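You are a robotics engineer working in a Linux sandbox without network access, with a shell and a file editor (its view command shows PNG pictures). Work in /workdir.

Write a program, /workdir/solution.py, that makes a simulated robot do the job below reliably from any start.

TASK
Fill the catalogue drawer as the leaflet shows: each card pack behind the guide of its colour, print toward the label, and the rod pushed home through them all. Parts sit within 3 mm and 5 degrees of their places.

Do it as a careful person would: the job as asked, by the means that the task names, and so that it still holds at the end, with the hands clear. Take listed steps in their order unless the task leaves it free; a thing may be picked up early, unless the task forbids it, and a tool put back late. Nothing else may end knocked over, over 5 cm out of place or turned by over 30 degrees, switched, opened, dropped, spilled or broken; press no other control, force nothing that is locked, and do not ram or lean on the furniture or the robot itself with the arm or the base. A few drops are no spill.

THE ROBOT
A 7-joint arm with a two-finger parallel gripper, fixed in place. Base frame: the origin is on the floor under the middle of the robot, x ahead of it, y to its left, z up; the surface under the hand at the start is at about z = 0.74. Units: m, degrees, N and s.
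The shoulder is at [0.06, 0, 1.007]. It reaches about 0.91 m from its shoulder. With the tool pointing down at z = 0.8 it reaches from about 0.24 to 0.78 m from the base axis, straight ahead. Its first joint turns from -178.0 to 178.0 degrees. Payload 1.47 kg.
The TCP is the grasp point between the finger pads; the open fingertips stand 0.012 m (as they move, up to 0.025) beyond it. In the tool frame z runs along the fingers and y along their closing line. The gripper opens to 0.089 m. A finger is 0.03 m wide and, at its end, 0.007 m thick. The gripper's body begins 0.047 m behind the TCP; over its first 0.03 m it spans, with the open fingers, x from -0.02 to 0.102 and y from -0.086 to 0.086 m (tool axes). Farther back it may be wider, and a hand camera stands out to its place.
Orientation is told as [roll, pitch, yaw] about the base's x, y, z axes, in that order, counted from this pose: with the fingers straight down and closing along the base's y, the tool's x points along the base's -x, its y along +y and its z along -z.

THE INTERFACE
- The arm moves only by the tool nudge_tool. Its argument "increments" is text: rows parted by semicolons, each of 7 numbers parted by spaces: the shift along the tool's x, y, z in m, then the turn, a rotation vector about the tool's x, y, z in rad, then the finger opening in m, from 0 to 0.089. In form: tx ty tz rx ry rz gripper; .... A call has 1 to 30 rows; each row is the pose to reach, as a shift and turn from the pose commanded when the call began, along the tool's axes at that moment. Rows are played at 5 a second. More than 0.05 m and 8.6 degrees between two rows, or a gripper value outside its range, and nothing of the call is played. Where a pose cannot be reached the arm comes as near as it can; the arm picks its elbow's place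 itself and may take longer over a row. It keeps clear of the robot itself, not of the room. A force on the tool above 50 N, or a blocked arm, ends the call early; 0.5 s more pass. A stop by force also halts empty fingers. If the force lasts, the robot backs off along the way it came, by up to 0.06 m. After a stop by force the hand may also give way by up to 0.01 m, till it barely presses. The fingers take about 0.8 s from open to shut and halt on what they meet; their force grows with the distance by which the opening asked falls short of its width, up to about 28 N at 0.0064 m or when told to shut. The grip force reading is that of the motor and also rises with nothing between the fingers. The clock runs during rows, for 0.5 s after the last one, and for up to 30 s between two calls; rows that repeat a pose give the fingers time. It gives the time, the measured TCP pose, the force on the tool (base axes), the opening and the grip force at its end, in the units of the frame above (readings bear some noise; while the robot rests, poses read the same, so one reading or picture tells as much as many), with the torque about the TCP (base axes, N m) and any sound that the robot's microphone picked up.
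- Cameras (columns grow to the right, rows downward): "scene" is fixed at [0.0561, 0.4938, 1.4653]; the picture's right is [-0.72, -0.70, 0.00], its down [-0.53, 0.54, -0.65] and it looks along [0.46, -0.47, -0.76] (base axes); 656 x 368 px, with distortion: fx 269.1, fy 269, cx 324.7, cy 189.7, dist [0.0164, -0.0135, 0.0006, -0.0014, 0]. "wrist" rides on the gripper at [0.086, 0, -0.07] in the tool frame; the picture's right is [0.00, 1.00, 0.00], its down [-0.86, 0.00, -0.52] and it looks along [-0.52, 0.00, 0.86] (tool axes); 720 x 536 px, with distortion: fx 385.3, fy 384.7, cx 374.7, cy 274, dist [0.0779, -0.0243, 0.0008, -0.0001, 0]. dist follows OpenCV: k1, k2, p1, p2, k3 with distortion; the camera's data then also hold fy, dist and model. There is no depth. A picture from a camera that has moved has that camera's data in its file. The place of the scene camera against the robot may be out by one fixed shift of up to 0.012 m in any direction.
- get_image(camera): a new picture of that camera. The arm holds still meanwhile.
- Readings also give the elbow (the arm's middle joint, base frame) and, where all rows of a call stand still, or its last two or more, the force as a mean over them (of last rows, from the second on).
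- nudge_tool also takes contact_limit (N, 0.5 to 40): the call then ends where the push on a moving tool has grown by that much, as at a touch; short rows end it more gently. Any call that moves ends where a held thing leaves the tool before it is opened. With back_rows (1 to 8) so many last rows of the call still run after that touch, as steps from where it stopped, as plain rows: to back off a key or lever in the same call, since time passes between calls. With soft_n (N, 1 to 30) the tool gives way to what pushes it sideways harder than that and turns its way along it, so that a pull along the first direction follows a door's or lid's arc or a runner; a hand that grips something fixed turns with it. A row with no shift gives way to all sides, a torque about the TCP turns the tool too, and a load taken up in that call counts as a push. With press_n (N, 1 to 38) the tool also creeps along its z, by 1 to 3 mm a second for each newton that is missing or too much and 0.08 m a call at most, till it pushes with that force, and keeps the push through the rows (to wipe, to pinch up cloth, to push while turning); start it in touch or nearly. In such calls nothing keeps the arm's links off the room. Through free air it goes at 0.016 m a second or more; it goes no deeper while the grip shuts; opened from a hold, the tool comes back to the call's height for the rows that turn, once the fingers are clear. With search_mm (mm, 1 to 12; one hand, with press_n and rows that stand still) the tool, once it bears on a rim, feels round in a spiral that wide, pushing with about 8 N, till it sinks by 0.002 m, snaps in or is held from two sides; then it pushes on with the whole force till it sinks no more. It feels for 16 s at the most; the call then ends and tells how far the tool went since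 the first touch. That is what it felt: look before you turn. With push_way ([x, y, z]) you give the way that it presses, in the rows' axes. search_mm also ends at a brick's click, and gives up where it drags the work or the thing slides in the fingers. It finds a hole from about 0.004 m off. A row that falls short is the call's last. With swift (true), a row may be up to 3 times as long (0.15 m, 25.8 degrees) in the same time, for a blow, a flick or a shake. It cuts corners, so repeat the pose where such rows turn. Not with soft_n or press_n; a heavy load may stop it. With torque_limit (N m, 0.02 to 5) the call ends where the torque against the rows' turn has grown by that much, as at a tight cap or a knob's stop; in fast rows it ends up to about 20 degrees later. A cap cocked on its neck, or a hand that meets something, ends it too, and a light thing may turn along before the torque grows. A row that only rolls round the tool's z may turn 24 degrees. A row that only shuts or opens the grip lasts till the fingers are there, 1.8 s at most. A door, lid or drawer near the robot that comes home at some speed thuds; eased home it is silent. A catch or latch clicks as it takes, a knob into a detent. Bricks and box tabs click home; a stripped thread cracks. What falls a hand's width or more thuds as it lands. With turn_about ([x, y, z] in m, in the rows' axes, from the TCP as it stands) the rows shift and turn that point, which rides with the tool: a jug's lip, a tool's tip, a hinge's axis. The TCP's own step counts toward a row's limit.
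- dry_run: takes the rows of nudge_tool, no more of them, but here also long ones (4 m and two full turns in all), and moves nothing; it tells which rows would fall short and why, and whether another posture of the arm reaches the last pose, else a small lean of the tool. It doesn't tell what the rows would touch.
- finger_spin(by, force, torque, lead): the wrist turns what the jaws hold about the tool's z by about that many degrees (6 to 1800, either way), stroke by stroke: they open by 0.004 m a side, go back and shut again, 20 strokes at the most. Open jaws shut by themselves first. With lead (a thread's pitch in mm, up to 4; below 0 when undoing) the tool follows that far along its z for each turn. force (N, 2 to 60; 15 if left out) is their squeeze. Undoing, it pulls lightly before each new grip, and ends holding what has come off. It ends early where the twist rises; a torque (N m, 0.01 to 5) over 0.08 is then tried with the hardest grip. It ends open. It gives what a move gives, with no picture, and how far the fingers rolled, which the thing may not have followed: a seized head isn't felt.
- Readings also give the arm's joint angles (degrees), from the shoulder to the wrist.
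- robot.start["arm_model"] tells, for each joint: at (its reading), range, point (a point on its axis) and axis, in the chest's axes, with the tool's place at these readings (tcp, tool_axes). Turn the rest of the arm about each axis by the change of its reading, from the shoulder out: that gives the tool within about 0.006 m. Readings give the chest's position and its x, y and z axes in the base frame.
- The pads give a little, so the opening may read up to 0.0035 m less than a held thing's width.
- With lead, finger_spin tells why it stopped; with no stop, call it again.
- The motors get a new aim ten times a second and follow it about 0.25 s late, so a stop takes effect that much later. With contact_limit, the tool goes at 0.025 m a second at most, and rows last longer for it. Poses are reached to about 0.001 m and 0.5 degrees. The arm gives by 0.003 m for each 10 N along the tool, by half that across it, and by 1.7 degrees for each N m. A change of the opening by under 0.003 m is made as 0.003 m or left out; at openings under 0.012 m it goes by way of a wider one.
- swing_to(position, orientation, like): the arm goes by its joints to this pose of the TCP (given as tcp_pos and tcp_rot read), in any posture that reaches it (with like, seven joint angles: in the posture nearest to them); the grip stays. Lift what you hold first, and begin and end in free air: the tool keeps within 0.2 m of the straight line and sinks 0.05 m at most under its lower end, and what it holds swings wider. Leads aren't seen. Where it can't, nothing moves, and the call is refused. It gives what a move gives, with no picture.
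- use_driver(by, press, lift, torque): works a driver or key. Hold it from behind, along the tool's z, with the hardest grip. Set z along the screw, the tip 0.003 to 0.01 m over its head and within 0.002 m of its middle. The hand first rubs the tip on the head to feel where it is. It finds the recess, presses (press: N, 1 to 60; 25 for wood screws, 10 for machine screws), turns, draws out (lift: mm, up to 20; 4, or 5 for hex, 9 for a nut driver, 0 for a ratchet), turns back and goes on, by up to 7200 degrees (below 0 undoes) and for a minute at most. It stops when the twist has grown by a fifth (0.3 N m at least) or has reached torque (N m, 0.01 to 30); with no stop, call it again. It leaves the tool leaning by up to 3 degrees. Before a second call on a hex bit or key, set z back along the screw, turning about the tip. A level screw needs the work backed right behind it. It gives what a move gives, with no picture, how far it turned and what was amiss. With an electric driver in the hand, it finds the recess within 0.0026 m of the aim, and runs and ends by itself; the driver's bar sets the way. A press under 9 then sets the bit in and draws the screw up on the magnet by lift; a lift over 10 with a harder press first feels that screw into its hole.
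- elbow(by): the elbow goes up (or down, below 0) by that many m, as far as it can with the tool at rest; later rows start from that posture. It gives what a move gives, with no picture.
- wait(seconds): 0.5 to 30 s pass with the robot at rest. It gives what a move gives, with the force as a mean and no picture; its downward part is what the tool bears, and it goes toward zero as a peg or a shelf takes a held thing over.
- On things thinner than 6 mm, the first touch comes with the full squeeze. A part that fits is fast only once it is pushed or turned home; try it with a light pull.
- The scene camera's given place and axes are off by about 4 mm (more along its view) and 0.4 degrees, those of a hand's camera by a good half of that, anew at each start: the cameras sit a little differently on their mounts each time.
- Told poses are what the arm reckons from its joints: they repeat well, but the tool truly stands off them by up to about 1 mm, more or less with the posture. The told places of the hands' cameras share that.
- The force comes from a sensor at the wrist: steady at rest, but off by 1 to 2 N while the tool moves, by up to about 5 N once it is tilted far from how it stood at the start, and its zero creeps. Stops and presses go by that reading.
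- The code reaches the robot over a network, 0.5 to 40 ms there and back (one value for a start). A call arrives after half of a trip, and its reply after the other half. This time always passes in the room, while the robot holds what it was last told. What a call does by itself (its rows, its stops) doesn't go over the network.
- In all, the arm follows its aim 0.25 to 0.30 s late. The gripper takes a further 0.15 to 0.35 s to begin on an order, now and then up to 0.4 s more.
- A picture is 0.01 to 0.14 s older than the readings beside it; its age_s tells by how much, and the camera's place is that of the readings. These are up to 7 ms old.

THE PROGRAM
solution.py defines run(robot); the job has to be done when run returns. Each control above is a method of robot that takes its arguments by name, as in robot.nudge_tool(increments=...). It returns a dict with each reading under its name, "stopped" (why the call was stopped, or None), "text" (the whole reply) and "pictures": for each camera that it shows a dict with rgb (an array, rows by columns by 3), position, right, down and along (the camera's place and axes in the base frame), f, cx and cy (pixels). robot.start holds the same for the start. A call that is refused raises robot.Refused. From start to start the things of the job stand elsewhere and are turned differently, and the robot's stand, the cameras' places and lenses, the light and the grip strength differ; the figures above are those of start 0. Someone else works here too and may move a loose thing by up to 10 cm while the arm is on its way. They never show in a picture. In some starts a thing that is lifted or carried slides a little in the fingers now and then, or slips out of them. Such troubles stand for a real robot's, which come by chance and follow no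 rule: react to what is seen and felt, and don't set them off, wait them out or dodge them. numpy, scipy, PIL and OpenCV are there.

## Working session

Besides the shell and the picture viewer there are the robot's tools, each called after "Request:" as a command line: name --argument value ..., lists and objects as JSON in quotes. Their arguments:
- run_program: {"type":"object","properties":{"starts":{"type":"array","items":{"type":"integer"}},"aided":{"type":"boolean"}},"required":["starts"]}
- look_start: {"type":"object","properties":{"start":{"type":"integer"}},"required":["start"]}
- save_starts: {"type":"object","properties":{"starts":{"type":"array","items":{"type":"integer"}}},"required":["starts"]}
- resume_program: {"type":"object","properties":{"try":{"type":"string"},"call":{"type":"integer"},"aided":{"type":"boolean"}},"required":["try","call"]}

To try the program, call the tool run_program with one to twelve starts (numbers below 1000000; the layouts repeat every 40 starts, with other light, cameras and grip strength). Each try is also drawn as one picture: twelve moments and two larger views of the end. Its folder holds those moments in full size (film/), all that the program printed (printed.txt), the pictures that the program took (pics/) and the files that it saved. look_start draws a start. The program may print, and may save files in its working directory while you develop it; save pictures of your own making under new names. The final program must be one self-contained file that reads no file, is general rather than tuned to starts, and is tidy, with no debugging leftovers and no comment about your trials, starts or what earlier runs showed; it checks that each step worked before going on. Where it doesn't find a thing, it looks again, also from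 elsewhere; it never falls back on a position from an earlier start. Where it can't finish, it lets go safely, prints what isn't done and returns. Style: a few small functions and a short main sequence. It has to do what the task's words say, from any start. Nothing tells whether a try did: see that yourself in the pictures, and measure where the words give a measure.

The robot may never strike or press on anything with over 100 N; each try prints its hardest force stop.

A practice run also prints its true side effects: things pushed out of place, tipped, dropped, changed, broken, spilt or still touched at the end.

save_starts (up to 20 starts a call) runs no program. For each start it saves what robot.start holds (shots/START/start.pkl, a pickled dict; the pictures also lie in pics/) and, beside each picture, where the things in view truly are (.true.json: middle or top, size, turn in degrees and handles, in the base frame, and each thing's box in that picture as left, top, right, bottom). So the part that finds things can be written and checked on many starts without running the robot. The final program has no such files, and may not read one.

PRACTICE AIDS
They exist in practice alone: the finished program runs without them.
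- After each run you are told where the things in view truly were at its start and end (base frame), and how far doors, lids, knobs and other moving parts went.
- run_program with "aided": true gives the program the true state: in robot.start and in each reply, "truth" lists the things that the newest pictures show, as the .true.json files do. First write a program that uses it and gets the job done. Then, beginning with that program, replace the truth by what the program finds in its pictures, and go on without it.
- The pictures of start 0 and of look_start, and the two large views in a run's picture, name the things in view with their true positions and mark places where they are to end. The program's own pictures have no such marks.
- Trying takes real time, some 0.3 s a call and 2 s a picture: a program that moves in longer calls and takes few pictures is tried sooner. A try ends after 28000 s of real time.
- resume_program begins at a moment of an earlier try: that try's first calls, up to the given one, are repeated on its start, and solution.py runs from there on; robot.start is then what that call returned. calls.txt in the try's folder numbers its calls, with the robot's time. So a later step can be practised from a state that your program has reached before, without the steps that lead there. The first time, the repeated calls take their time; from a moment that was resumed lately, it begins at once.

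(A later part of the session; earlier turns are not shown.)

```bash
cd /workdir/src && cat e_parts.py f_rod.py
```

```text
from d_job import *


# ---------------------------------------------------------------- guides and packs

def place_of(name):
    """Where a part belongs, in the drawer's frame."""
    if name == 'follower':
        return pose(-126.5, 0, 14)
    colour, kind = name.split()
    return pose(SLOTS[list(TABS).index(colour)] - (15.2 if colour == 'white' else 16) * (kind == 'pack'), 0, 14)


def height_for(part):
    """How high the fingertips go with a part: one that lay loose may hang down from them."""
    return SWING if part.carrier is None else CARRY


def can_take(arm, desk, part, grip, width):
    tool = part.pose @ grip
    return tool[2, 2] < -0.15 and clear(tool, width + 4, desk.things, part) and \
        all(clear(backed(tool, distance), width + 10, desk.things) for distance in (0, 20, 45)) and \
        arm.reaches(tool, raised(backed(tool, 60), height_for(part)))


def ranked(options, effort, part):
    """The options from easy to hard, shuffled a little after each failed grip so that it isn't just repeated."""
    random = np.random.default_rng(part.fumbles)
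    return sorted(options, key=lambda option: effort(option) + random.uniform(0, 15 * part.fumbles))


def plan_grip(arm, desk, part):
    """The best pose of the tool on a part, and how far above its place the part has to be let go; or None."""
    (thickness, _, top), goal = part.size, desk.drawer.pose @ place_of(part.name)
    turns = {side: max(abs(heading_of(place @ fingertips(0, 0, 0, 90 * side, 0)) - azimuth(place))
                       for place in (part.pose, goal)) for side in (1, -1)}
    options = itertools.product((1, -1), (-50, -40, -30, -20, -15, -10, 0, 10, 15, 20, 30, 40, 50),
                                (0, -3, 3, -20, 20, -38, 38, -44, 44, -50, 50))

    def effort(option):
        side, lean, y = option
        slant = 1 + (part.pose @ fingertips(0, 0, 0, 90 * side, lean))[2, 2]
        return abs(lean - 4) + abs(y) / 2 + max(turns[side] - 90, 0) / 2 + 100 * slant ** 2

    for depth, (side, lean, y) in itertools.product((27, 19, 11), ranked(options, effort, part)):
        grip = fingertips(0, y, top - depth, 90 * side, lean)
        lifts = (z for z in range(37) if clear(pose(z=z) @ goal @ grip, thickness + 6, desk.things, part))
        if can_take(arm, desk, part, grip, thickness) and \
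                clear(pose(z=36) @ goal @ grip, thickness + 6, desk.things, part) and \
                arm.reaches(goal @ grip, raised(goal @ grip, height_for(part))):
            return grip, next(lifts)
    return None


def see_in_stand(arm, desk, part, grip):
    """Looks at a part from over its grip. Tells whether it stands in its stand."""
    for _ in range(3):
        arm.opening = 89.0
        arm.travel(raised(part.pose @ grip, CARRY))
        view = arm.picture()
        if stands_still(arm, desk, part.carrier, view):
            quality = fit(part, [view], desk.things, (1.5, 1 * ('guide' not in part.name), 0, 0, 1, 1), (4, 3, 2))
            snap(part.name, arm, desk)  # dbg
            log('   part', round(quality, 2))  # dbg
            part.move_to(pose(*apply(part.pose, (0, 0, 60))[:2], TABLE + 6, yaw=yaw_of(part.pose)))
            return quality > 0.4
    return False


def fetch(arm, part, grip, width):
    """Takes a part and draws it out. Returns False if the hand meets something or doesn't get hold of the part."""
    log(part.name, 'grip', apply(grip, (0, 0, 25)), angles_of(grip), 't', arm.state['time_s'])  # dbg
    tool, opening = part.pose @ grip, width + 10
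    arm.opening = opening
    arm.travel(backed(tool, 60), height_for(part))
    arm.move(tool, step=5, contact_limit=5)
    held = apart(arm.pose, tool) < 7 and arm.take(part, grip, width)
    if not held:
        part.fumbles += 1
        arm.grip(opening)
    arm.move(backed(arm.aim, 30), step=8)
    return held


def set_down(arm, desk, part, place):
    """Stands the held part at a place in the drawer's frame and draws the hand back."""
    tool = desk.drawer.pose @ place @ inv(part.place)
    arm.travel(pose(z=35) @ tool, SWING)
    arm.move(pose(z=-4) @ tool, step=3, contact_limit=3)
    log('SET DOWN', part.name, (arm.pose - tool)[:3, 3], arm.state['force'])  # dbg
    arm.grip(arm.held + 10)
    part.hand_over(None)
    arm.move(arm.aim @ pose(z=-60), step=10)


def hold_at(desk, part, x=0.0, y=0.0, z=0.0, tilt=0.0):
    """The tool's pose with the held part off its place, its foot at height z and tilted about its leading corner."""
    half, x = part.boxes[0][3], place_of(part.name)[0, 3] + x
    return desk.drawer.pose @ pose(x, y + half, z, -tilt) @ pose(y=-half) @ inv(part.place)


def offset(desk, part):
    """Where a part is, from its place."""
    return inv(desk.drawer.pose @ place_of(part.name)) @ part.pose


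def see_hold(desk, part, view):
    """Fits the held part to a picture, and tells whether it fits. Only a pack's top shows how it has slid."""
    held = part.place
    if 'pack' in part.name:
        shifts = [(0, y + 1.2 * roll, 0, roll) for roll in (0, -5, 5, -10, 10) for y in (0, -6, 6)]
        quality = best_fit(part, [view], desk.things, (1, 4, 3, 3, 0, 0.5), shifts, reaches=(12, 8, 4, 3))
    else:
        quality = fit(part, [view], desk.things, (1.5, 0, 0, 0, 0, 0.4), reaches=(8, 5, 3, 2))
    log('   hand', round(quality, 2), (inv(held) @ part.place)[:3, 3], angles_of(inv(held) @ part.place))  # dbg
    if quality < (0.7 if 'pack' in part.name else 0.45):
        part.place = held
    return part.place is not held


def square_up(arm, desk, guide):
    """Stands the held guide on the drawer's front, and lets it settle there between the loosened fingers.

    If a corner hangs far down, the hand leans first, so that the guide doesn't sink out of the fingers."""
    level = desk.drawer.pose @ ON_FRONT @ inv(guide.place)
    depth = 75 - apply(inv(guide.place), (0, 0, 25))[2]
    for tool in (level @ pose(pitch=lean) for lean in (0, 20, -20, 0)):
        arm.move(pose(z=50) @ tool, step=20)
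        arm.move(tool, step=3, contact_limit=8)
        log('   squared', (arm.pose - level)[2, 3].round(1), arm.state['force'])  # dbg
        if (arm.pose - level)[2, 3] < 0.55 * depth:
            break
    arm.grip(6)
    arm.move(level, step=3)
    arm.grip(0)
    if not arm.held:
        raise Dropped('a guide slipped out of the fingers')
    arm.move(pose(z=30) @ level, hold_at(desk, guide, -12, -18, 124), step=30)


def feel_hold(arm, desk, guide):
    """Finds how far the held guide has slid along its length, by touching the drawer's side with its corner."""
    arm.move(hold_at(desk, guide, -12, -18, 80, 8), step=12)
    if arm.move(hold_at(desk, guide, -12, -18, 55, 8), step=3, contact_limit=3) and \
            not arm.move(hold_at(desk, guide, -12, 12, 55, 8), step=0.8, contact_limit=1.5):
        corner = apply(offset(desk, guide), (0, 67, 0))[1]
        log('   felt', round(63.5 - corner, 1), arm.state['force'])  # dbg
        guide.place = guide.place @ pose(y=63.3 - corner)
    arm.move(hold_at(desk, guide, -12, -10, 80, 8), step=8)


def lower(arm, desk, part, lift):
    """Lowers the held part into its place, a guide with one corner first. Returns False if it catches."""
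    def at(*where):
        return hold_at(desk, part, *where)

    def where():  # dbg
        return offset(desk, part)[:3, 3], angles_of(offset(desk, part)), arm.state['force']  # dbg

    bottom, aside = 14.5 + lift, (0, 0, 0.8, -0.8)[part.misses % 4]
    if 'guide' in part.name:
        arm.move(at(aside, -1.8, 73, 5), step=10)
        touched = arm.move(at(aside, -1.8, 63, 5), at(0, -1.8, 58, 5), step=2, contact_limit=5) and \
            not arm.move(at(0, 4, 58, 5), step=0.8, contact_limit=1.5)
        y = apply(offset(desk, part), (0, 67, 0))[1] - 67
        log('   corner', touched, *where())  # dbg
        if touched and -2.5 < y < 3 and arm.move(at(0, y + 1, 55, 4), at(0, y + 0.6, 49), step=2, contact_limit=8):
            arm.move(at(0, y + 0.3, bottom), step=5, contact_limit=8)
    elif 'pack' in part.name:
        arm.move(at(aside, 0, 112), step=10)
        arm.move(at(aside, 0, 102), at(1.2, 0, 96), at(1.2, 0, 85), at(0, 0, bottom), step=4, contact_limit=5)
    else:
        arm.move(at(2, 0, 74), step=10)
        arm.move(at(2, 0, 45), at(0, 0, bottom), step=4, contact_limit=6)
    log('   down', *where())  # dbg
    return offset(desk, part)[2, 3] < max(lift + 3, 25)


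def put(arm, desk, part, lift):
    """Puts the held part into its place. A thick one that has slid or catches is stood on the drawer's front."""
    is_guide = 'guide' in part.name
    for attempt in range(12):
        arm.travel(raised(hold_at(desk, part), CARRY))
        view = arm.picture()
        snap(part.name, arm, desk)  # dbg
        if not stands_still(arm, desk, desk.drawer, view):
            continue
        sure = see_hold(desk, part, view) or 'pack' not in part.name
        if is_guide and attempt:
            square_up(arm, desk, part)
            feel_hold(arm, desk, part)
        if sure and lower(arm, desk, part, lift):
            arm.grip(part.size[0] + 6)
            part.carrier, part.place = desk.drawer, place_of(part.name)
            arm.move(raised(arm.aim, 125), step=15)
            return
        log('CAUGHT', part.name, sure)  # dbg
        part.misses += 1
        if not is_guide:
            return set_down(arm, desk, part, ON_FRONT)
        arm.move(pose(z=35) @ arm.aim, step=8)
    raise Failed(f'the {part.name} does not go in')


def is_seated(arm, desk, part):
    """Looks at a part from the front, where its height shows."""
    place = place_of(part.name)
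    arm.opening = 89.0
    arm.travel(pose(*45 * desk.drawer.pose[:3, 0]) @ raised(arm.aim, CARRY))
    view = arm.picture()
    stands_still(arm, desk, desk.drawer, view)
    quality = fit(part, [view], desk.things, (3, 2, 3, 1, 1, 1))
    snap(part.name, arm, desk)  # dbg
    shift = offset(desk, part)
    log('   placed', round(quality, 2), shift[:3, 3], angles_of(shift))  # dbg
    seated = quality > 0.5 and apart(place, part.place) < 2.8
    part.place = place @ pose(*shift[:2, 3] * seated * ('guide' not in part.name))
    return seated


def press_down(arm, desk, part):
    """Presses on a part near both its ends with the shut fingers. Tells whether it is at its full depth then."""
    gaps = []
    for y in (-45, 45, -45):
        top = max(box[5] for box in part.boxes if box[2] < y < box[3])
        tools = [part.pose @ fingertips(0, y, top + 15 * np.sin(np.radians(lean)), heading, lean)
                 for lean in (0, 15, 30) for heading in (90, -90)]
        tool = next((tool for tool in tools if arm.reaches(tool, raised(tool, 150))), None)
        if tool is None:
            return False
        arm.opening = 0
        arm.travel(raised(tool, 150), 150)
        arm.move(pose(z=-3) @ tool, step=3, contact_limit=6)
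        gaps.append((arm.pose - tool)[2, 3])
    log('PRESSED', part.name, np.round(gaps, 1))  # dbg
    arm.move(raised(arm.aim, 150), step=15)
    return np.abs(gaps[1:]).max() < 2.5
from e_parts import *


# ---------------------------------------------------------------- the rod

ROLLS = (0, 15, -15, 30, -30)


def rod_place(depth):
    """The rod's pose in the drawer's frame, with its tip that deep in the hole."""
    return pose(398 - depth, 0, 24)


def rod_grip(roll, lean):
    return pose(roll=roll) @ fingertips(-70, 0, -10, 0, lean)


def rod_push(depth, roll, lean):
    """The tool's pose in the drawer's frame, with the shut fingers at the knob."""
    return rod_place(depth) @ pose(roll=roll) @ fingertips(35.5, 0, -7, 0, np.interp(depth, (130, 240), (lean, -15)))


def plan_rod(arm, desk, yielding=(), give=32):
    """The hand's lean on the rod, and its roll about it to take it and to put it in; None if there is no way.

    The drawer is taken as filled, the stands as empty, and the yielding ones as shifted out of the way."""
    drawer = desk.drawer.pose
    stands = [Thing('stand', stand.boxes + np.array([1, -1, 1, -1, 0, 0]) * give * (stand in yielding), stand.pose)
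              for stand in desk.stands]
    if any(thing.meets([(130, 440, -12, 12, 16, 16)], drawer, 9) for thing in (desk.rest, desk.leaflet, *stands)):
        return None
    things = [Thing('drawer', desk.drawer.solid + CONTENTS, drawer), desk.rest, desk.leaflet, *stands]

    def works(*tools):
        return all(clear(tool, 20, things) for tool in tools) and arm.reaches(raised(tools[0], 130), *tools)

    for lean, roll in itertools.product((0, 20), ROLLS):
        if works(*(drawer @ rod_place(depth) @ rod_grip(roll, lean) for depth in (-25, 70, 150 - lean)),
                 drawer @ rod_push(135 - lean, roll, lean), drawer @ rod_push(272, roll, lean)):
            for first_roll in ROLLS:
                if works(desk.rod.pose @ rod_grip(first_roll, lean)):
                    return lean, first_roll, roll
    return None


def take_rod(arm, desk):
    """Looks at the drawer's front and takes the rod from its rest. Returns the hand's lean and rolls."""
    rod = desk.rod
    for _ in range(4):
        heading = heading_of(desk.drawer.pose @ rod_grip(0, 0))
        stands_still(arm, desk, desk.drawer, *arm.look(apply(desk.drawer.pose, (90, 0, 60)), heading, 260, slant=20))
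        snap('front', arm, desk)  # dbg
        view, = arm.look(apply(rod.pose, (-100, 0, 0)), heading_of(rod.pose @ rod_grip(0, 0)), distance=260)
        if not stands_still(arm, desk, desk.rest, view):
            continue
        quality = fit(rod, [view], desk.things, (5, 1, 0, 0, 0, 0.5))
        plan = plan_rod(arm, desk) or plan_rod(arm, desk, desk.stands, give=3)
        log('rod plan', plan, round(quality, 2), rod.place[:3, 3], 't', arm.state['time_s'])  # dbg
        snap('rod', arm, desk)  # dbg
        if plan is None:
            raise Failed('the rod has no free way in')
        grip = rod_grip(plan[1], plan[0])
        arm.opening = 20.0
        arm.travel(raised(rod.pose @ grip, 130), 130)
        arm.move(raised(rod.pose @ grip, 55), step=10)
        if arm.move(rod.pose @ grip, step=5, contact_limit=5):
            if arm.take(rod, grip, 4.8):
                arm.picture()  # dbg
                snap('rod gripped', arm, desk)  # dbg
                arm.move(pose(z=30) @ arm.aim, step=8)
                return plan
            arm.grip(20)
    raise Failed('the rod could not be taken')


def insert_rod(arm, desk, lean, turn):
    """Puts the held rod so far in that it carries itself, and lets it go. Returns that depth; 0 if the rod catches."""
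    rod = desk.rod

    def at(depth, z=0.0):
        return desk.drawer.pose @ pose(z=z) @ rod_place(depth) @ pose(roll=turn) @ inv(rod.place)

    arm.travel(at(-25, 110), 130)
    arm.picture()  # dbg
    snap('rod over', arm, desk)  # dbg
    if arm.move(at(-25, 30), step=12) and arm.move(at(-25), at(-8), step=4, contact_limit=4):
        if arm.move(at(20), step=2, contact_limit=4):
            arm.move(at(150 - lean), step=4, contact_limit=6)
    tip = apply(inv(desk.drawer.pose) @ rod.pose, (-272, 0, 0))
    log('   rod in', tip, arm.state['force'], arm.state['ft_torque'])  # dbg
    if 126 - tip[0] < 100:
        arm.move(at(-25), at(-25, 30), step=6)
        return 0
    arm.grip(16)
    rod.hand_over(desk.drawer)
    arm.move(raised(arm.aim, 70), step=10)
    return 126 - tip[0]


def put_back(arm, desk, lean, roll):
    """Lays the held rod on its rest again."""
    desk.rod.carrier, desk.rod.place = desk.rest, pose(z=32)
    tool = desk.rod.pose @ rod_grip(roll, lean)
    arm.travel(pose(z=30) @ tool, 130)
    arm.move(tool, step=3, contact_limit=4)
    arm.grip(20)


def push_rod(arm, desk, depth, lean, roll):
    """Pushes on the knob until the rod is home."""
    def at(depth):
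        return desk.drawer.pose @ rod_push(depth, roll, lean)

    arm.opening = 0
    arm.move(raised(at(depth - 15), 70), step=20)
    arm.move(at(depth - 15), step=8)
    arm.move(at(150), at(240), at(266), step=4, contact_limit=8)
    arm.move(at(275), step=1, contact_limit=4)
    depth = 433.5 - apply(inv(desk.drawer.pose) @ arm.pose, (0, 0, 25))[0]
    log('   pushed', round(depth, 1), arm.state['force'])  # dbg
    arm.aim = arm.pose
    arm.move(at(depth - 20), step=8)
    arm.move(raised(arm.aim, 130), step=20)
    if depth < 270:
        raise Failed('the rod is not home')


def thread_rod(arm, desk):
    for _ in range(4):
        lean, first_roll, roll = take_rod(arm, desk)
        depth = insert_rod(arm, desk, lean, roll - first_roll)
        if depth:
            return push_rod(arm, desk, depth, lean, roll)
        put_back(arm, desk, lean, first_roll)
    raise Failed('the rod does not go in')
```

```bash
cd /workdir/src && cat g_room.py h_lost.py m_main.py
```

```text
from f_rod import *


# ---------------------------------------------------------------- making room

def handles(desk, thing):
    """Where the fingers can hold the empty drawer or a filled stand: each what they hold, their opening and pose."""
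    if thing is desk.drawer:
        return [(thing, 30, fingertips(22, y, 34, heading, lean))
                for lean in (0, 15, -15) for y in (68.5, -68.5) for heading in (0, 180)]
    return [(part, part.size[0] + 14, part.place @ fingertips(0, 0, 40, heading, lean))
            for lean in (0, 15) for part in thing.load(desk.things) for heading in (90, -90)]


def drag(arm, desk, thing, goal):
    """Brings the drawer or a stand to a place nearby, and looks where it has come to stand."""
    if not stands_still(arm, desk, thing, *arm.look(apply(thing.pose, (0, 0, 60)))):
        return

    def effort(handle):
        tool = thing.pose @ handle[2]
        return np.hypot(*tool[:2, 3]) + abs(heading_of(tool) - azimuth(tool)) + 3000 * tool[2, 2]

    for held, opening, grip in sorted(handles(desk, thing), key=effort):
        if clear(thing.pose @ grip, opening, desk.things, held) and \
                arm.reaches(*(raised(place @ grip, z) for z in (0, 130) for place in (thing.pose, goal))):
            break
    else:
        raise Failed(f'the {thing.name} cannot be shifted')
    log('drag', thing.name, held.name, (inv(thing.pose) @ goal)[:2, 3], round(yaw_of(inv(thing.pose) @ goal)), angles_of(grip))  # dbg
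    lift = pose(z=12 * (held is thing))
    arm.opening = opening
    arm.travel(raised(thing.pose @ grip, 120))
    if arm.move(thing.pose @ grip, step=5, contact_limit=5):
        arm.grip(0)
        with contextlib.suppress(Dropped):
            if arm.held and arm.move(lift @ arm.aim, lift @ goal @ grip, goal @ grip, step=4):
                thing.move_to(goal)
        log('   dragged', arm.state['force'], arm.state['ft_torque'])  # dbg
        arm.grip(opening)
    arm.move(raised(arm.aim, 120), step=15)
    find_again(arm, desk, thing)


def nearest_place(desk, thing, home, suits):
    """The free place for a thing, nearest to its home, that suits with a little to spare; None if there is none."""
    start = thing.pose
    others = [other for other in (desk.drawer, desk.rest, desk.rod, desk.leaflet, *desk.stands) if other is not thing]
    moves = sorted((move for move in itertools.product(range(-40, 41, 10), range(-40, 41, 10), range(-26, 27, 2))
                    if np.hypot(*move[:2]) < 43), key=lambda move: np.hypot(*move[:2]) + 2 * abs(move[2]))

    def fits(place):
        thing.move_to(place)
        good = not any(other.meets(thing.solid, place, 6) for other in others) and suits()
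        thing.move_to(start)
        return good

    return next((home @ pose(x, y, yaw=turn) for x, y, turn in moves
                 if all(fits(home @ pose(x, y + error, yaw=turn)) for error in (3, -3))), None)


def arrange(arm, desk, thing, *wishes):
    """Shifts a thing a little, if need be, so that the first of the wishes holds that can be met."""
    home, slack = thing.pose, np.eye(4)
    for _ in range(5):
        for suits in wishes:
            if suits():
                return
            goal = nearest_place(desk, thing, home, suits)
            if goal is not None:
                drag(arm, desk, thing, goal @ slack)
                slack = inv(thing.pose) @ goal @ slack if apart(thing.pose, goal @ slack) < 10 else np.eye(4)
                break
        else:
            break
    raise Failed(f'there is no good place for the {thing.name}')


def make_room(arm, desk):
    """Sees to it that all parts and their places are within reach, and that the rod has a free way."""
    def within_reach(places, lean):
        grips = [fingertips(0, -lean * side, 50, 90 * side, lean) for side in (1, -1)]
        return any(arm.reaches(*(raised(place @ grip, CARRY) for place in places)) for grip in grips)

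    def drawer_suits(yielding):
        return lambda: plan_rod(arm, desk, yielding) and all(
            within_reach([desk.drawer.pose @ place_of(name)], 10) for name in ('follower', 'red guide'))

    def stand_suits(stand, yielding):
        return lambda: plan_rod(arm, desk, yielding) and all(
            any(within_reach([part.pose, desk.drawer.pose @ place_of(part.name)], lean) for lean in (10, 0, 20, 30))
            for part in stand.load(desk.things))

    arrange(arm, desk, desk.drawer, drawer_suits(()), drawer_suits(desk.stands))
    for number, stand in enumerate(desk.stands):
        arrange(arm, desk, stand, stand_suits(stand, desk.stands[number + 1:]))
from g_room import *

# ---------------------------------------------------------------- parts that have fallen or slid

RAYS = lattice(np.arange(-200, 200) / 200, np.arange(-150, 150) / 200, 1)[:, :, 0]


def evidence(view, part, things):
    """For each of the rays: how far it runs free, and whether it meets the part's colour (1), another (-1), or
    one that a known thing explains (0)."""
    rays, frames = RAYS[::2, ::2], [inv(thing.pose) @ view.pose for thing in things]
    depths = [(TABLE - view.pose[2, 3]) / np.minimum(rays @ view.pose[2, :3], -0.01)] + \
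        [ranges(thing.solid, frame[:3, 3], rays @ frame[:3, :3].T) for thing, frame in zip(things, frames)]
    depth, owner = (np.kron(nearest(depths, 0), np.ones((2, 2))) for nearest in (np.min, np.argmin))
    cast = np.mean([thing.colour / PACKS[thing.name] for thing in things if thing.name in PACKS], 0)
    pixels, own = view.pixels(RAYS), np.log(np.add({**PACKS, **LIT_GUIDES}[part.name], 5))
    shade, free = np.log(view.sample(pixels) / cast + 5), view.sample(pixels, view.free) > 0
    light, tint = shade.mean(2), own - own.mean()
    error = shade - np.clip(shade @ tint / (tint @ tint), 0.9, 1.6)[..., None] * tint
    match = np.exp(-error.var(2) / 0.03 ** 2 / 2)
    dark = np.full(free.shape, own.mean() - 0.4 - 3 * np.linalg.norm(tint))
    for region in (free & (owner == number) for number in np.unique(owner[free])):
        if np.percentile(match[region], 30) > 0.4:
            dark[region] = np.percentile(light[region], 60) + 0.05
    return depth, free * (match * (1 + np.clip((light - dark) / 0.12, 0, 1)) - 1 - 0.1 * ('pack' in part.name))


def votes(sight, points):
    """What the evidence of one view says about points in the camera's frame."""
    cells = np.clip(200 * points[..., :2] / points[..., 2:] + (200.5, 150.5), 0, (399, 299)).astype(int)
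    depth, vote = (image[cells[..., 0], cells[..., 1]] for image in sight)
    return vote * (points[..., 2] < depth + 3)


def coverage(size, view, sight, turns, places):
    """How much of the part's colour a box covers in a view, for many turns and places of its middle."""
    steps = [(np.arange(count) + 0.5) * side / count - side / 2 for side, count in zip(size, size // 12 + 1)]
    axes, middles, total = view.pose[:3, :3].T @ turns.as_matrix(), apply(inv(view.pose), places), 0
    for axis in range(3):
        face, facing = cloud(*(0 if i == axis else steps[i] for i in range(3))), (axes[..., axis] * middles).sum(1)
        centres = middles - axes[..., axis] * np.sign(facing)[:, None] * size[axis] / 2
        total += votes(sight, face @ axes.transpose(0, 2, 1) + centres[:, None]).mean(1) * np.abs(facing) / size[axis]
    return total * size[0] * 300 ** 2 / middles[:, 2] ** 3 * (middles[:, 2] > 120)


def likely_poses(part, views, things, point):
    """The poses of a part's middle near a point that cover its colour best, found by a swarm of guesses."""
    sights, random = [(view, evidence(view, part, things)) for view in views], np.random.default_rng(0)
    places = (*point[:2], TABLE) + random.uniform((-220, -220, 0), (220, 220, 170), (250000, 3))
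    weights = np.maximum(np.mean([votes(sight, apply(inv(view.pose), places)) for view, sight in sights], 0), 0.02) ** 3
    places, turns = random.choice(places, 3000, p=weights / weights.sum()), Rotation.random(3000, random)
    scores = np.full(3000, -np.inf)
    for spread, count in zip(np.geomspace(25, 0.7, 200), np.geomspace(3000, 30, 200).astype(int)):
        noise = spread * random.normal(size=(len(scores), 6)) * (random.random((len(scores), 6)) < 0.6)
        trial = turns * Rotation.from_rotvec(1.5 * noise[:, 3:], degrees=True), places + turns.apply(noise[:, :3])
        gained = np.mean([coverage(part.size, *sight, *trial) for sight in sights], 0)
        gained -= abs(trial[1][:, 2] - TABLE) / 1500 * ('pack' in part.name)
        keep = np.argsort(-np.maximum(scores, gained))[:count]
        keep += len(scores) * (gained > scores)[keep]
        turns, places = Rotation.concatenate([turns, trial[0]])[keep], np.vstack([places, trial[1]])[keep]
        scores = np.r_[scores, gained][keep]
    return [pose(*place, *turn.as_euler('xyz', degrees=True)) for place, turn in zip(places[::8], turns[::8])], scores[0]


def marks_agree(part, views, things):
    """How well the views show the part's hole, and its title or tab, where they should be."""
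    found = []
    for view, side in itertools.product(views, (1, -1)):
        points = apply(part.pose, cloud(side * (part.size[0] / 2 + 0.2), (-9, -1.2, 1.2, 9), 10))
        if view.sees(points, things).all():
            left, *middle, right = view.sample(view.project(points))
            found.append(min(np.linalg.norm(middle - (left + right) / 2, axis=1).min() / 0.1, 2) - 1)
        if 'pack' in part.name:
            found += [side * np.sign(contrast - 0.04) for contrast in print_contrast(part, side, [view], things)]
    return np.sum(found) / (len(found) + 1) + (2 * tab_shows(part, 0, views, things) if 'guide' in part.name else 0)


def fit_loose(part, views, things, point):
    """Finds a part that may lie any way. Its marks and its last pose tell apart the half turns that look alike."""
    before, middle, body = part.pose, pose(z=part.size[2] / 2), Thing('body', part.boxes[:1], pose())
    others = [thing for thing in things if thing is not part]
    guesses, cover = likely_poses(part, views, others, point)

    def best_of(guesses):
        fits = []
        for guess in guesses:
            body.place = guess @ inv(middle)
            fits.append((fit(body, views, others + [body], (6, 6, 6, 5, 5, 5), (10, 6, 4, 3, 2)), body.place @ middle))
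        return max(fits, key=lambda result: result[0])

    def agreement(place):
        part.move_to(place)
        return marks_agree(part, views, things) + np.trace(before[:3, :3].T @ place[:3, :3]) / 4

    _, best = best_of(guesses)
    quality, best = best_of(best @ pose(*shift) for shift in np.vstack([np.zeros(3), 8 * np.eye(3), -8 * np.eye(3)]))
    if abs(best[2, 0]) > 0.998 and abs(best[2, 3] - TABLE - part.size[0] / 2) < 2.5:
        best = pose(*best[:2, 3], TABLE + part.size[0] / 2, 0, 90, yaw_of(best @ pose(yaw=90)) - 90)
    half_turns = pose(), pose(roll=180), pose(pitch=180), pose(yaw=180)
    part.move_to(max((best @ turn @ inv(middle) for turn in half_turns), key=agreement))
    log('LOCATED', part.name, round(quality, 2), round(cover, 2), part.pose[:3, 3], angles_of(part.pose))  # dbg
    return quality * (cover > 0.02)


def locate(arm, desk, part):
    """Looks for a part from four sides, round where it was last and then round where it seems to be."""
    part.hand_over(None)
    last = part.pose
    point = np.r_[apply(last, (0, 0, 37))[:2], TABLE + 50]
    for turn in (90, 70, 110, 50):
        sides = ((-turn, 30), (0, 30), (0, -20), (turn, 30))
        views = [view for heading, slant in sides
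                 for view in arm.look(point, azimuth(pose(*point)) + heading, 340, slant)]
        part.move_to(last)
        quality = fit_loose(part, views, desk.things, point) if len(views) > 1 else 0
        snap('located', arm, desk)  # dbg
        middle = apply(part.pose, (0, 0, 37))
        if quality > (0.55 if np.linalg.norm((middle - point)[:2]) < 80 else 0.85):
            return
        point = middle if quality > 0.3 else point
    raise Failed(f'the {part.name} has fallen and was not found again')


def loose_grips(part):
    """Grips on a part from all sides, on its faces and on its long edges: each with its width and how poor it is."""
    thickness, _, top = part.size
    for side, y in itertools.product((90, -90), (0, -25, 25, -48, 48)):
        for z, lean in itertools.product((17, top / 2, top - 17), range(-180, 180, 15)):
            yield fingertips(0, y, z, side, lean) @ pose(z=10), thickness, abs(y) / 2
        if any(tab[2] - 18 < y < tab[3] + 18 for tab in part.boxes[1:]):
            continue
        for face, lean, sink in itertools.product((90, -90), range(-45, 46, 15), (14, 10, 6, 3, 2, 1)):
            tips = fingertips(0, y, 15 * abs(np.sin(np.radians(lean))) - sink, side, lean) @ pose(z=shortening(top))
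            yield pose(z=top / 2, pitch=face) @ tips, top, abs(y) / 2 + 40 - 2 * sink


def stances(arm, desk, part):
    """How a part can stand at the drawer's front, upright or on end: each way with how poor it is.

    From a good one it can be put in. From a poor one, a thick part can still be turned upright."""
    _, length, top = part.size
    on_end = [pose(z=length / 2, roll=roll) @ pose(z=-top / 2) for roll in (90, -90)]
    base, ways = (AGAINST_FRONT, on_end) if 'guide' in part.name else (ON_FRONT, on_end + [pose()])
    lies, found = part.pose, []
    for place in (base @ pose(yaw=yaw) @ way for way in ways for yaw in (0, 180)):
        part.move_to(desk.drawer.pose @ place)
        if plan_grip(arm, desk, part):
            found.append((place, 0))
        elif base is ON_FRONT and part.pose[:2, 2] @ part.pose[:2, 3] < -100:
            found.append((place, 200))
    part.move_to(lies)
    return found


def plan_turn(arm, desk, part, ways):
    """A grip on a part that lies awkwardly, its width, and the stance that the part can be brought to; or None."""
    def effort(option):
        (grip, _, poor_grip), (place, poor_stance) = option
        return poor_grip + poor_stance + sum(60 * tool[2, 2] + max(abs(heading_of(tool) - azimuth(tool)) - 90, 0) / 4
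                                             for tool in (part.pose @ grip, desk.drawer.pose @ place @ grip))

    grips = [grip for grip in loose_grips(part) if can_take(arm, desk, part, *grip[:2])]
    for (grip, width, _), (place, _) in ranked(itertools.product(grips, ways), effort, part):
        tool = desk.drawer.pose @ place @ grip
        if tool[2, 2] < -0.15 and clear(tool, width + 10, desk.without(part)) and arm.reaches(tool, raised(tool, SWING)):
            return grip, width, place
    return None


def turn_up(arm, desk, part):
    """Takes a part that can't be put in as it lies, and stands it at the drawer's front. False if there is no way."""
    for view in arm.look(apply(desk.drawer.pose, (60, 0, 60))):
        stands_still(arm, desk, desk.drawer, view)
    plan = plan_turn(arm, desk, part, stances(arm, desk, part))
    if plan:
        grip, width, place = plan
        log('REGRASP', width, angles_of(part.pose @ grip), angles_of(place))  # dbg
        if fetch(arm, part, grip, width):
            set_down(arm, desk, part, place)
    return plan is not None


def slides(arm, desk, part, sure):
    """The free, level shifts after which a part can be taken; then, unless they have to be sure, all others."""
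    def meetings(shift, margin):
        return sum(thing.meets(part.boxes, pose(*share * shift[:2], 14) @ lies, margin)
                   for thing in desk.without(part) for share in (0.25, 0.5, 0.75, 1))

    def helps(shift):
        part.move_to(pose(*shift) @ lies)
        plan = plan_turn(arm, desk, part, ways)
        part.move_to(lies)
        return plan is not None

    lies, ways = part.pose, stances(arm, desk, part)
    shifts = sorted((apply(pose(yaw=yaw_of(lies @ pose(yaw=90)) + turn), (distance, 0, 0))
                     for distance in (45, 90, 140) for turn in range(0, 360, 30)),
                    key=lambda shift: (meetings(shift, -2), meetings(shift, 15)))
    yield from (shift for shift in shifts if not meetings(shift, -2) and helps(0.85 * shift) and helps(shift))
    yield from () if sure else shifts


def nudge(arm, desk, part, shifts):
    """Draws a part by one of the shifts, with the shut fingertips on its upper face. False if there is no way."""
    upper = np.argmax(np.abs(part.pose[2, :3]))
    face = np.eye(3)[upper] * np.sign(part.pose[2, upper]) * part.size / 2
    point = apply(part.pose, face + (0, 0, part.size[2] / 2))
    tools = [fingertips(*point + (0, 0, 8), azimuth(part.pose) + turn, lean)
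             for lean in (0, 15, 30) for turn in (0, 45, -45, 90, -90, 135, -135)]
    for shift, tool in ((shift, tool) for shift in shifts for tool in tools):
        path = [pose(*share * shift) @ tool for share in (0, 0.5, 1)]
        if all(clear(place, 0, desk.without(part)) and arm.reaches(place, raised(place, CARRY)) for place in path):
            log('NUDGE', part.name, point, shift, angles_of(tool))  # dbg
            arm.opening = 0
            arm.travel(pose(z=20) @ tool)
            if not arm.move(pose(z=-20) @ tool, step=3, contact_limit=2):
                arm.move(pose(*shift) @ arm.aim, step=2, press_n=3)
                log('   nudged', (arm.pose - path[2])[:3, 3], arm.state['force'], arm.state['text'].splitlines()[-1])  # dbg
            arm.aim = arm.pose
            arm.move(pose(z=40) @ arm.aim, step=10)
            return True
    return False


def move_in(arm, desk, part, grip, lift):
    """One attempt to bring a part from where it is to its place."""
    height = height_for(part)
    if (part.carrier is None or see_in_stand(arm, desk, part, grip)) and fetch(arm, part, grip, part.size[0]):
        arm.travel(raised(hold_at(desk, part), height), height)
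        put(arm, desk, part, lift)


def fill_in(arm, desk, part):
    """Puts a part into the drawer and checks it; after a mishap, looks where it is and goes on from there.

    Returns False if the part has to wait until its neighbours are out of the way."""
    nudged = False
    for attempt in range(14):
        if attempt or part.carrier is None:
            locate(arm, desk, part)
        shift = offset(desk, part)
        try:
            if np.linalg.norm(shift[:3, 3]) < 12 and np.trace(shift[:3, :3]) > 2.9:
                part.carrier, part.place = desk.drawer, place_of(part.name)
            elif plan := plan_grip(arm, desk, part):
                move_in(arm, desk, part, *plan)
            elif part.carrier:
                return False
            elif not turn_up(arm, desk, part):
                nudged = nudge(arm, desk, part, slides(arm, desk, part, sure=nudged))
                if not nudged:
                    return False
        except Dropped:
            part.hand_over(None)
            arm.grip(part.size[0] + 14)
        if part.carrier is desk.drawer and (is_seated(arm, desk, part) or press_down(arm, desk, part)):
            return True
    raise Failed(f'the {part.name} does not go in')
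from h_lost import *


# ---------------------------------------------------------------- the job

def fill_in_next(arm, desk, names):
    """Puts in the first of the named parts that can be taken and whose place is free, and returns its name."""
    for name in names:
        part, place = desk.part(name), desk.drawer.pose @ place_of(name)
        if not any(other.meets([(0, 0, -60, 60, 5, 150)], place, 0) for other in desk.without(part)):
            if fill_in(arm, desk, part):
                return name
    raise Failed(f'the {names[0]} cannot be taken as it lies')


def let_go(arm):
    """Lowers what the fingers hold until it bears on something, and lifts the hand clear."""
    with contextlib.suppress(Dropped):
        if arm.held:
            arm.move(pose(z=TABLE + 20 - arm.aim[2, 3]) @ arm.aim, step=5, contact_limit=3)
            arm.grip(arm.held + 10)
    arm.move(raised(arm.aim, SWING), step=15)


def run(robot):
    arm = Arm(robot)
    to_do = ['follower', *(f'{colour} {kind}' for colour in TABS for kind in ('guide', 'pack'))]
    try:
        desk = find_everything(arm)
        snap('survey', arm, desk)  # dbg
        make_room(arm, desk)
        while to_do:
            to_do.remove(fill_in_next(arm, desk, to_do))
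        thread_rod(arm, desk)
        print('The drawer is filled and the rod is home.')
    except (Failed, robot.Refused) as failure:
        print(f'Stopped, as {failure}. Not in place:', ', '.join(to_do + ['rod']))
        snap('failed', arm, desk)  # dbg
        arm.picture(); robot.get_image(camera='scene')  # dbg
    let_go(arm)
```

```bash
cd /workdir && cat tmp/sum.sh tmp/ed.py tmp/stress.py tmp/cfg.py tmp/x7.py; ls tmp | head -100; df -h . | tail -1
```

```text
#!/bin/bash
# usage: sum.sh batch maxlines start...
b=$1; n=$2; shift 2
for s in "$@"; do echo "== $s"; grep -h "CAUGHT\|DROPPED\|PRESSED\|LOCATED\|REGRASP\|SET DOWN\|NUDGE\|gripped 7\|AGAIN\|squared\|felt" /workdir/runs/${b}_start$s/log.txt | sed 's/ chest.*//; s/  */ /g; s/forced release//; s/\(squared [^ ]*\).*/\1/; s/\(felt [^ ]*\).*/\1/; s/\(SET DOWN[^]]*]\).*/\1/' | cut -c1-78 | awk '/squared|felt|SET DOWN/{printf " |%s",$0; next} {printf "\n%s",$0}' | sed 's/ squared/sq/g; s/SET DOWN [a-z]* [a-z]*/down/' | head -$n; echo; done
def sub(f,a,b,n=1):
    f='/workdir/src/'+f; s=open(f).read(); assert s.count(a)>=1,(f,a); open(f,'w').write(s.replace(a,b) if n==0 else s.replace(a,b,n))
def cut(f,a,b,new):
    f='/workdir/src/'+f; s=open(f).read(); i=s.index(a); j=s.index(b,i) if b else len(s); open(f,'w').write(s[:i]+new+s[j:])
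class Slippery:
    """Practice only: opens the fingers in the middle of a carry."""
    def __init__(self, robot, seed):
        self.robot, self.rng, self.left, self.width = robot, np.random.default_rng(seed), None, 0.089
    def __getattr__(self, name):
        return getattr(self.robot, name)
    def nudge_tool(self, increments, **options):
        rows = [r.split() for r in increments.split(';')]
        moving = any(abs(float(v)) > 1e-4 for v in rows[-1][:3])
        if self.left is not None and float(rows[0][6]) == 0 and self.width > 0.001 and moving:
            if self.left < len(rows) or options:
                k = 0 if options else self.left
                self.left = None
                rows = (rows + [rows[-1]] * 3)[:k + 4]
                rows = [r[:6] + ['%.4f' % (self.width + 0.01) if i >= k else '0'] for i, r in enumerate(rows)]
                self.robot.nudge_tool(increments=';'.join(' '.join(r) for r in rows))
                state = self.robot.nudge_tool(increments='0 0 0 0 0 0 0;0 0 0 0 0 0 0')
                state['stopped'] = 'forced release'; self.width = state['width']
                return state
            self.left -= len(rows)
        state = self.robot.nudge_tool(increments=increments, **options)
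        self.width = state['width']
        return state
SEED, ROWS = 1, (2, 16)
CHANCE = lambda n: 0.3 * ('guide' in n)
real_run = run
def run(robot):
    robot = Slippery(robot, int(robot.start['tcp_pos'][0] * 1e4) + SEED)
    rng = robot.rng
    real = globals()['fetch']
    def forced(arm, part, grip, width):
        held = real(arm, part, grip, width)
        if held and part.name in todo:
            todo.remove(part.name); robot.left = int(rng.integers(*ROWS)); log('FORCED', part.name, robot.left)
        return held
    globals()['fetch'] = forced
    names = ['follower'] + [f'{colour} {kind}' for colour in TABS for kind in ('guide', 'pack')]
    todo = [n for n in names if rng.random() < CHANCE(n)]
    real_run(robot)
RL.pkl
W.pkl
a.png
b.png
ba.py
ba0.pkl
cfg.py
col.py
colours.pkl
data.py
dbg.py
drops.py
ed.py
ev25.sh
gt.pkl
gt_keep.pkl
kin.py
l0.txt
l1.txt
l2.txt
last.py
lay.py
lib0.py
loc.py
located.pkl
log.txt
m1.py
m_scene_0.png
m_scene_10.png
m_wrist_0.png
m_wrist_10.png
mc_guide.pkl
mc_pack.pkl
meas.py
mont.py
mp.py
o1.png
o2.png
placed.py
reach.py
res.py
show.py
src_v1
src_v2
src_v3
stress.py
sum.sh
t1.py
t10.py
t11.py
t12.py
t13.py
t14.py
t15.py
t16.py
t2.py
t20.py
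t21.py
t22.py
t23.py
t24.py
t25.py
t25.txt
t26.py
t27.py
t28.py
t29.py
t3.py
t30.py
t31.py
t32.py
t33.py
t34.py
t35.py
t36.py
t37.py
t38.py
t39.py
t4.py
t40.py
t41.py
t42.py
t43.py
t44.py
t45.py
t46.py
t5.py
t6.py
t7.py
t8.py
t9.py
tab.py
v.png
x1.py
x2.py
x3.py
x4.py
x5.py
x6.py
x7.py
/dev/vda        252G  2.6G   79G   4% /
```

```bash
cd /workdir && tail -40 runs/034_start118/log.txt | cut -c1-170; echo ------; tail -14 runs/034_start106/log.txt | cut -c1-170
```

```text
   gripped 1.9 24.9 [0.7, 0.0, 0.6]
   drawer 0.74 [0.  0.3] -0.0
   hand 0.92 [ 0.1 -0.   0. ] [ 0.   0.  -0.1]
  stop row 5: the force on the [ 3.9  0.6 -0. ] [0.9, -0.4, -0.3]
   corner True [ 0.3  0.6 49.8] [-4.8 -0.1 -0.1] [0.9, -0.4, -0.3]
   down [ 0.1  0.9 34.9] [0. 0. 0.] [0.7, -0.2, 0.0]
   drawer 0.8 [-0.  0.] -0.1
   placed 0.91 [-0.7  0.2 -0. ] [0.1 0.1 0.1]
LOCATED blue guide 0.74 0.07 [ 680.2 -143.9  741. ] [78.3 90.   0. ]
   drawer 0.86 [-0.  -0.2] 0.1
NUDGE blue guide [ 687.8 -180.6  742. ] [44.1  9.1  0. ] [180.  -30.   33.1]
  stop row 9: the force on the [  0.1  -0.5 -18.3] [-0.3, -1.0, 1.5]
   nudged [ 0.  -0.1 -1.7] [-0.3, -1.1, 1.3] chest axes: [[1.0, 0.0, 0.0], [0.0, 1.0, 0.0], [0.0, 0.0, 1.0]]
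  swing True [-10.5, 46.8, -30.8, 45.5, 22.2, 91.7, 72.8] [-23.8  49.2   0.   37.1   0.   93.7  80.9]
LOCATED blue guide 0.73 0.06 [ 683.3 -143.6  741. ] [78.2 90.   0. ]
   drawer 0.83 [0. 0.] 0.0
   pack stand 0.87 [0. 0.] -0.0
   part 0.8
red pack grip [ 0. 44. 56.] [180. -30.  90.] t 1413.6
   gripped 24.1 28.1 [0.1, -0.4, 1.0]
  swing True [-27.6, 22.8, 22.5, 104.7, -0.9, 24.8, -15.4] [ -7.1  22.7   0.  102.   16.   26.7 -26.7]
   drawer 0.73 [ 0.1 -0.3] 0.0
   hand 0.9 [ 0.5  4.1 -1.5] [ 4.6  0.  -0.1]
   down [ 0.5 -0.2 33.7] [-0.2 -0.1  0.2] [-0.6, -1.0, -0.7]
   drawer 0.77 [-0.2  0.5] -0.1
   placed 0.95 [ 0.6  0.3 -0.2] [-0.   0.1 -0. ]
  swing True [-14.2, 47.3, -22.9, 42.7, 16.7, 92.0, 74.8] [-23.6  51.6   0.   32.9   0.   95.4  80.9]
LOCATED blue guide 0.2 0.05 [ 667.3 -188.7  784.8] [153.2  27.2  93.2]
LOCATED blue guide 0.87 0.06 [ 683.4 -143.   741. ] [78.6 90.   0. ]
   drawer 0.87 [ 0.2 -0.2] 0.1
NUDGE blue guide [ 690.8 -179.8  742. ] [44.1  8.9  0. ] [180.  -30.   33.2]
  stop row 9: the force on the [ -0.3   0.6 -18.4] [-0.3, -1.3, 1.8]
   nudged [-0.4 -0.2 -1.7] [-0.3, -0.6, 1.5] chest axes: [[1.0, 0.0, 0.0], [0.0, 1.0, 0.0], [0.0, 0.0, 1.0]]
  swing True [-11.7, 48.0, -29.3, 42.8, 21.4, 92.7, 73.6] [-23.6  51.3   0.   33.5   0.   95.2  80.9]
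LOCATED blue guide 0.18 0.05 [ 663.4 -203.5  781.9] [144.7  30.1 102.1]
LOCATED blue guide 0.37 0.04 [ 689.2 -159.   743.4] [-167.1   85.2  114.4]
  swing True [-7.3, 40.3, -31.9, 57.3, 19.9, 86.9, 92.0] [-24.6  40.    0.   53.    0.   87.  101. ]
  swing True [-24.1, 37.8, 25.3, 59.7, -15.4, 85.4, -96.5] [  -9.5   38.5    0.    55.6    0.    85.9 -103.9]
LOCATED blue guide 0.79 0.11 [ 685.8 -143.1  741. ] [78.4 90.   0. ]
   drawer 0.83 [-0.1 -0. ] 0.0
------
   placed 0.86 [0.1 0.  0.1] [0.1 0.2 0.2]
   pack stand 0.91 [-0.2 -0. ] 0.0
   part 0.9
red pack grip [ 0. 44. 56.] [180. -10.  90.] t 714.0
   gripped 24.0 27.9 [0.1, 0.3, -0.1]
   drawer 0.82 [-0.1 -0.3] 0.2
   hand 0.75 [0.3 3.1 1.8] [ 6.1  0.  -0. ]
  stop row 18: the force on th [ -1.4  -0.1 -14.9] [0.2, 0.0, -1.5]
   down [-0.4  1.3 44.5] [-0.   0.4  0.1] [0.2, 0.0, -1.5]
CAUGHT red pack True
  stop  [  3.4 -30.5  42.2] [0.0, -0.1, -1.4]
  stop  [  2.8 -15.8 -11.8] [-0.1, 0.3, -1.8]
  stop row 9: the force on the [  -0.6   -0.2 -113.2] [0.1, 0.2, -1.9]
  stop  [ 2.5 -0.4 49.6] [0.1, -0.2, -0.1]
```

```bash
cd /workdir && grep -n -A14 "^blue guide grip" runs/034_start118/log.txt | cut -c1-150 | head -40; cat runs/034_start118/printed.txt | tail -5; ls runs/034_start118 runs/034_start118/pics | head -30; cat tmp/show.py | head -40
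```

```text
134:blue guide grip [ 0.  0. 48.] [180.   0.  90.] t 545.3
135-   gripped 1.9 24.2 [0.6, 0.1, 0.1]
136-   drawer 0.82 [0.  0.1] 0.0
137-   hand 0.87 [ 0.5  0.  -0. ] [-0.  0.  0.]
138-  stop row 7: the force on the [ -4.5  -0.7 -16.6] [1.1, -0.2, -0.3]
139-   corner False [-0.3  4.  66.4] [-4.2  0.1 -0.2] [1.1, -0.2, -0.3]
140-   down [-0.3  4.  66.4] [-4.2  0.1 -0.2] [1.1, -0.2, -0.3]
141-CAUGHT blue guide True
142-   drawer 0.85 [0.1 0.1] -0.0
143-   hand 0.65 [ 0.  0. -0.] [ 0.  0. -0.]
144-  stop row 10: the force on th [  0.3   1.2 -32. ] [0.1, -0.4, 1.0]
145-   squared 32.0 [0.1, -0.4, 1.0]
146-  stop row 9: the force on the [ -1.   -1.2 -35.7] [0.4, -0.2, 0.8]
147-   squared 35.7 [0.4, -0.2, 0.8]
148-  stop row 5: the force on the [  1.2   0.1 -43.2] [1.8, -0.3, 0.3]
solution.py:1298: UserWarning: Gimbal lock detected. Setting third angle to zero since it is not possible to uniquely determine all angles.
  quality = fit_loose(part, views, desk.things, point) if len(views) > 1 else 0
Stopped, as the blue guide cannot be taken as it lies. Not in place: blue guide, rod
runs/034_start118:
calls.txt
colours.pkl
film
film.png
log.txt
pics
printed.txt
snaps.pkl
solution.py

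runs/034_start118/pics:
000_scene.json
000_scene.png
000_wrist.json
000_wrist.png
001_wrist.json
001_wrist.png
011_wrist.json
011_wrist.png
015_wrist.json
015_wrist.png
019_wrist.json
019_wrist.png
023_wrist.json
023_wrist.png
028_wrist.json
028_wrist.png
032_wrist.json
032_wrist.png
# usage: show.py run snapindex[,..] out [only-names]  -> overlays of the believed poses on the picture of each snap
from dbg import *
from d_job import Desk
run=sys.argv[1]; P=pics(run); ims=[]
S=pickle.load(open(f'/workdir/runs/{run}/snaps.pkl','rb'))
if len(sys.argv)<3:
    print([(i,s[0],s[1]) for i,s in enumerate(S)]); sys.exit()
s=float(sys.argv[4]) if len(sys.argv)>4 else 1.3
for i in map(int,sys.argv[2].split(',')):
    desk,tag,count,mount,tool,width=load_desk(run,i,Desk)
    v=View(P[count],mount,width)
    im=draw(v,desk.things,s=s); cv2.putText(im,f'{i} {tag}',(5,20),0,0.6,(0,0,255),2); ims.append(im)
n=2 if len(ims)>1 else 1
while len(ims)%n: ims.append(ims[0]*0)
cv2.imwrite(sys.argv[3],np.vstack([np.hstack(ims[i:i+n]) for i in range(0,len(ims),n)]))
```

```bash
cd /workdir && for d in runs/03[0-4]_*; do grep -h -A4 "^NUDGE" $d/log.txt | grep "NUDGE\|nudged\|LOCATED" | sed 's/ chest.*//; s/  */ /g' | cut -c1-110 | head -9 | sed "s|^|$(basename $d | sed 's/_start/ /') |"; done | head -70
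```

```text
031 31 NUDGE white guide [527.4 -60.7 783.7] 88 0 0
031 31  nudged [-0.2 -0.4 -7.5] [1.2, -1.6, 2.4]
031 31 LOCATED white guide 0.84 0.63 [525.5 -96.8 784.3] [-92.9 -66.2 1.3]
031 34 NUDGE white pack [359.8 278.3 794. ] 174 0 0
031 34  nudged [ 0.1 -0.6 -10.2] [2.0, -1.8, 2.4]
031 34 LOCATED white pack 0.8 0.46 [358.2 254.9 762.8] [ 10.1 -55.7 -103.6]
031 34 NUDGE red pack [577. 91. 764.1] 78 0 0
031 34  nudged [ 0.1 -0.2 -8.9] [0.5, -1.5, 2.9]
031 34 LOCATED red pack 0.97 0.61 [590.8 142.1 751.4] [ -8.7 89.4 -112.9]
031 34 NUDGE white pack [357.5 279.7 793.6] 269 0 0
031 34  nudged [ -0.4 -0.1 -28.3] [0.5, 0.0, -0.2]
031 34 NUDGE red pack [581.7 105.9 764. ] 166 0 0
032 122 NUDGE white guide [ 592.8 -176. 742.2] 174 0 90
032 122  nudged [ 0.3 -0.2 -9. ] [-0.7, 0.7, 3.7]
032 122 LOCATED white guide 0.97 0.44 [ 558.7 -135.4 741.8] [159.1 89.2 63.5]
032 122 NUDGE white guide [ 559.5 -167.9 742.1] 174 0 90
032 122  nudged [ 0.9 -0.3 -8.7] [0.5, 0.8, 3.3]
032 122 LOCATED white guide 0.96 0.42 [ 525.5 -126.7 741.5] [161.4 89.1 64.9]
033 16 NUDGE purple guide [ 554.4 -415.8 841.9] [-139.6 -10.6 0. ] [180. 0. -34.3]
033 16  nudged [ 21.6 1.1 -52.7] [0.1, 0.5, -0.5]
033 16 NUDGE orange guide [ 664.8 -104.3 783.7] [-13.4 -42.9 0. ] [180. 0. -5.9]
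033 16  nudged [3.3 3.4 4.7] [3.8, 3.8, 4.3]
033 16 LOCATED orange guide 0.76 0.59 [655.4 -69.3 785.8] [ -98.5 66.1 -176.7]
033 16 NUDGE orange guide [ 664.5 -106.8 783.8] [-14.6 -42.6 0. ] [180. 0. -6.1]
033 16  nudged [2.6 3.1 5.7] [3.5, 3.0, 3.5]
033 16 LOCATED orange guide 0.79 0.56 [656.1 -71.9 785.2] [ -95.6 65.8 -174.7]
033 16 NUDGE blue guide [ 634. -273.7 763.8] [125.6 -61.8 0. ] [180. -30. 24.2]
033 4 NUDGE green guide [ 544.9 -238.5 741.3] [-85.8 27.1 0. ] [-180. 0. -110.]
033 4  nudged [-0.3 0.3 -8. ] [0.5, -0.6, 3.5]
033 4 LOCATED green guide 0.84 0.5 [ 484.4 -180.9 741.4] [-159.5 88.4 91.8]
033 4 NUDGE red guide [ 501. -266.2 759.9] [-26.2 -36.6 0. ] [180. 0. -31.3]
033 4  nudged [ 1. 1. -3.2] [2.5, 2.3, 3.7]
033 4 LOCATED red guide 0.82 0.55 [ 479.5 -331.8 769.9] [-173.7 -73.9 81.5]
033 4 NUDGE green guide [ 444.7 -238.2 742.2] [-28.1 137.1 0. ] [-180. 0. -159.3]
033 4  nudged [-0.1 -0.2 -8.9] [0.6, -1.6, 2.7]
033 4 LOCATED green guide 0.75 0.52 [ 465.5 -148.4 741.2] [-173.9 88. 46.2]
034 118 NUDGE blue guide [ 705.1 -156.4 774.9] [-22.2 -87.2 0. ] [180. 0. -10.3]
034 118  nudged [ 9.5 29.6 -41.8] [0.9, 1.3, 4.5]
034 118 NUDGE blue guide [ 707.6 -171.1 742. ] [-33.8 -29.7 0. ] [-180. 0. -55.9]
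034 118  nudged [ 0.6 0.3 -9. ] [0.8, 0.7, 3.9]
034 118 LOCATED blue guide 0.91 0.05 [ 673.2 -159. 741. ] [78.5 90. 0. ]
034 118 NUDGE blue guide [ 680.7 -196.4 742. ] [44.1 8.7 0. ] [180. -15. 31.7]
034 118  nudged [-0.5 -0.2 -5.4] [-0.6, -0.4, 2.9]
034 118 LOCATED blue guide 0.88 0.1 [ 693.2 -156.9 741. ] [78.7 90. 0. ]
034 118 NUDGE blue guide [ 700.6 -193.5 742. ] [44.1 9. 0. ] [180. -15. 32.3]
034 69 NUDGE follower [577.3 250.7 784.7] [-14.9 -88.8 0. ] [180. 0. 21.4]
034 69  nudged [ 5.7 29.2 -35.7] [0.0, -0.2, 0.1]
034 69 LOCATED follower 0.77 0.4 [572.9 224.5 755. ] [ 0.5 -51.9 -100. ]
034 69 NUDGE follower [577.2 250.4 784.8] [-14.9 -88.8 0. ] [180. 0. 21.4]
034 69  nudged [ 4.9 30.6 -34.2] [0.0, 0.0, 0.4]
034 69 LOCATED follower 0.82 0.4 [573. 224.4 755. ] [ 0.4 -51.5 -100. ]
034 69 NUDGE follower [577.3 250.4 784.6] [-15. -88.7 0. ] [180. 0. 21.4]
034 69  nudged [ 4.8 29.4 -35.6] [-0.2, 0.0, 0.2]
034 69 LOCATED follower 0.78 0.41 [573.3 224.4 755.2] [ 0.5 -52.1 -100. ]
034 7 NUDGE red pack [679.9 360.7 782.2] [138. -23.8 0. ] [180. -30. 30.1]
034 7  nudged [-14.8 8.7 -15.7] [-0.7, -0.2, -0.2]
034 7 LOCATED red pack 1.0 0.6 [696.8 396.2 770.1] [146.9 89.5 49.4]grep: runs/030_start86/log.txt: No such file or directory
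```

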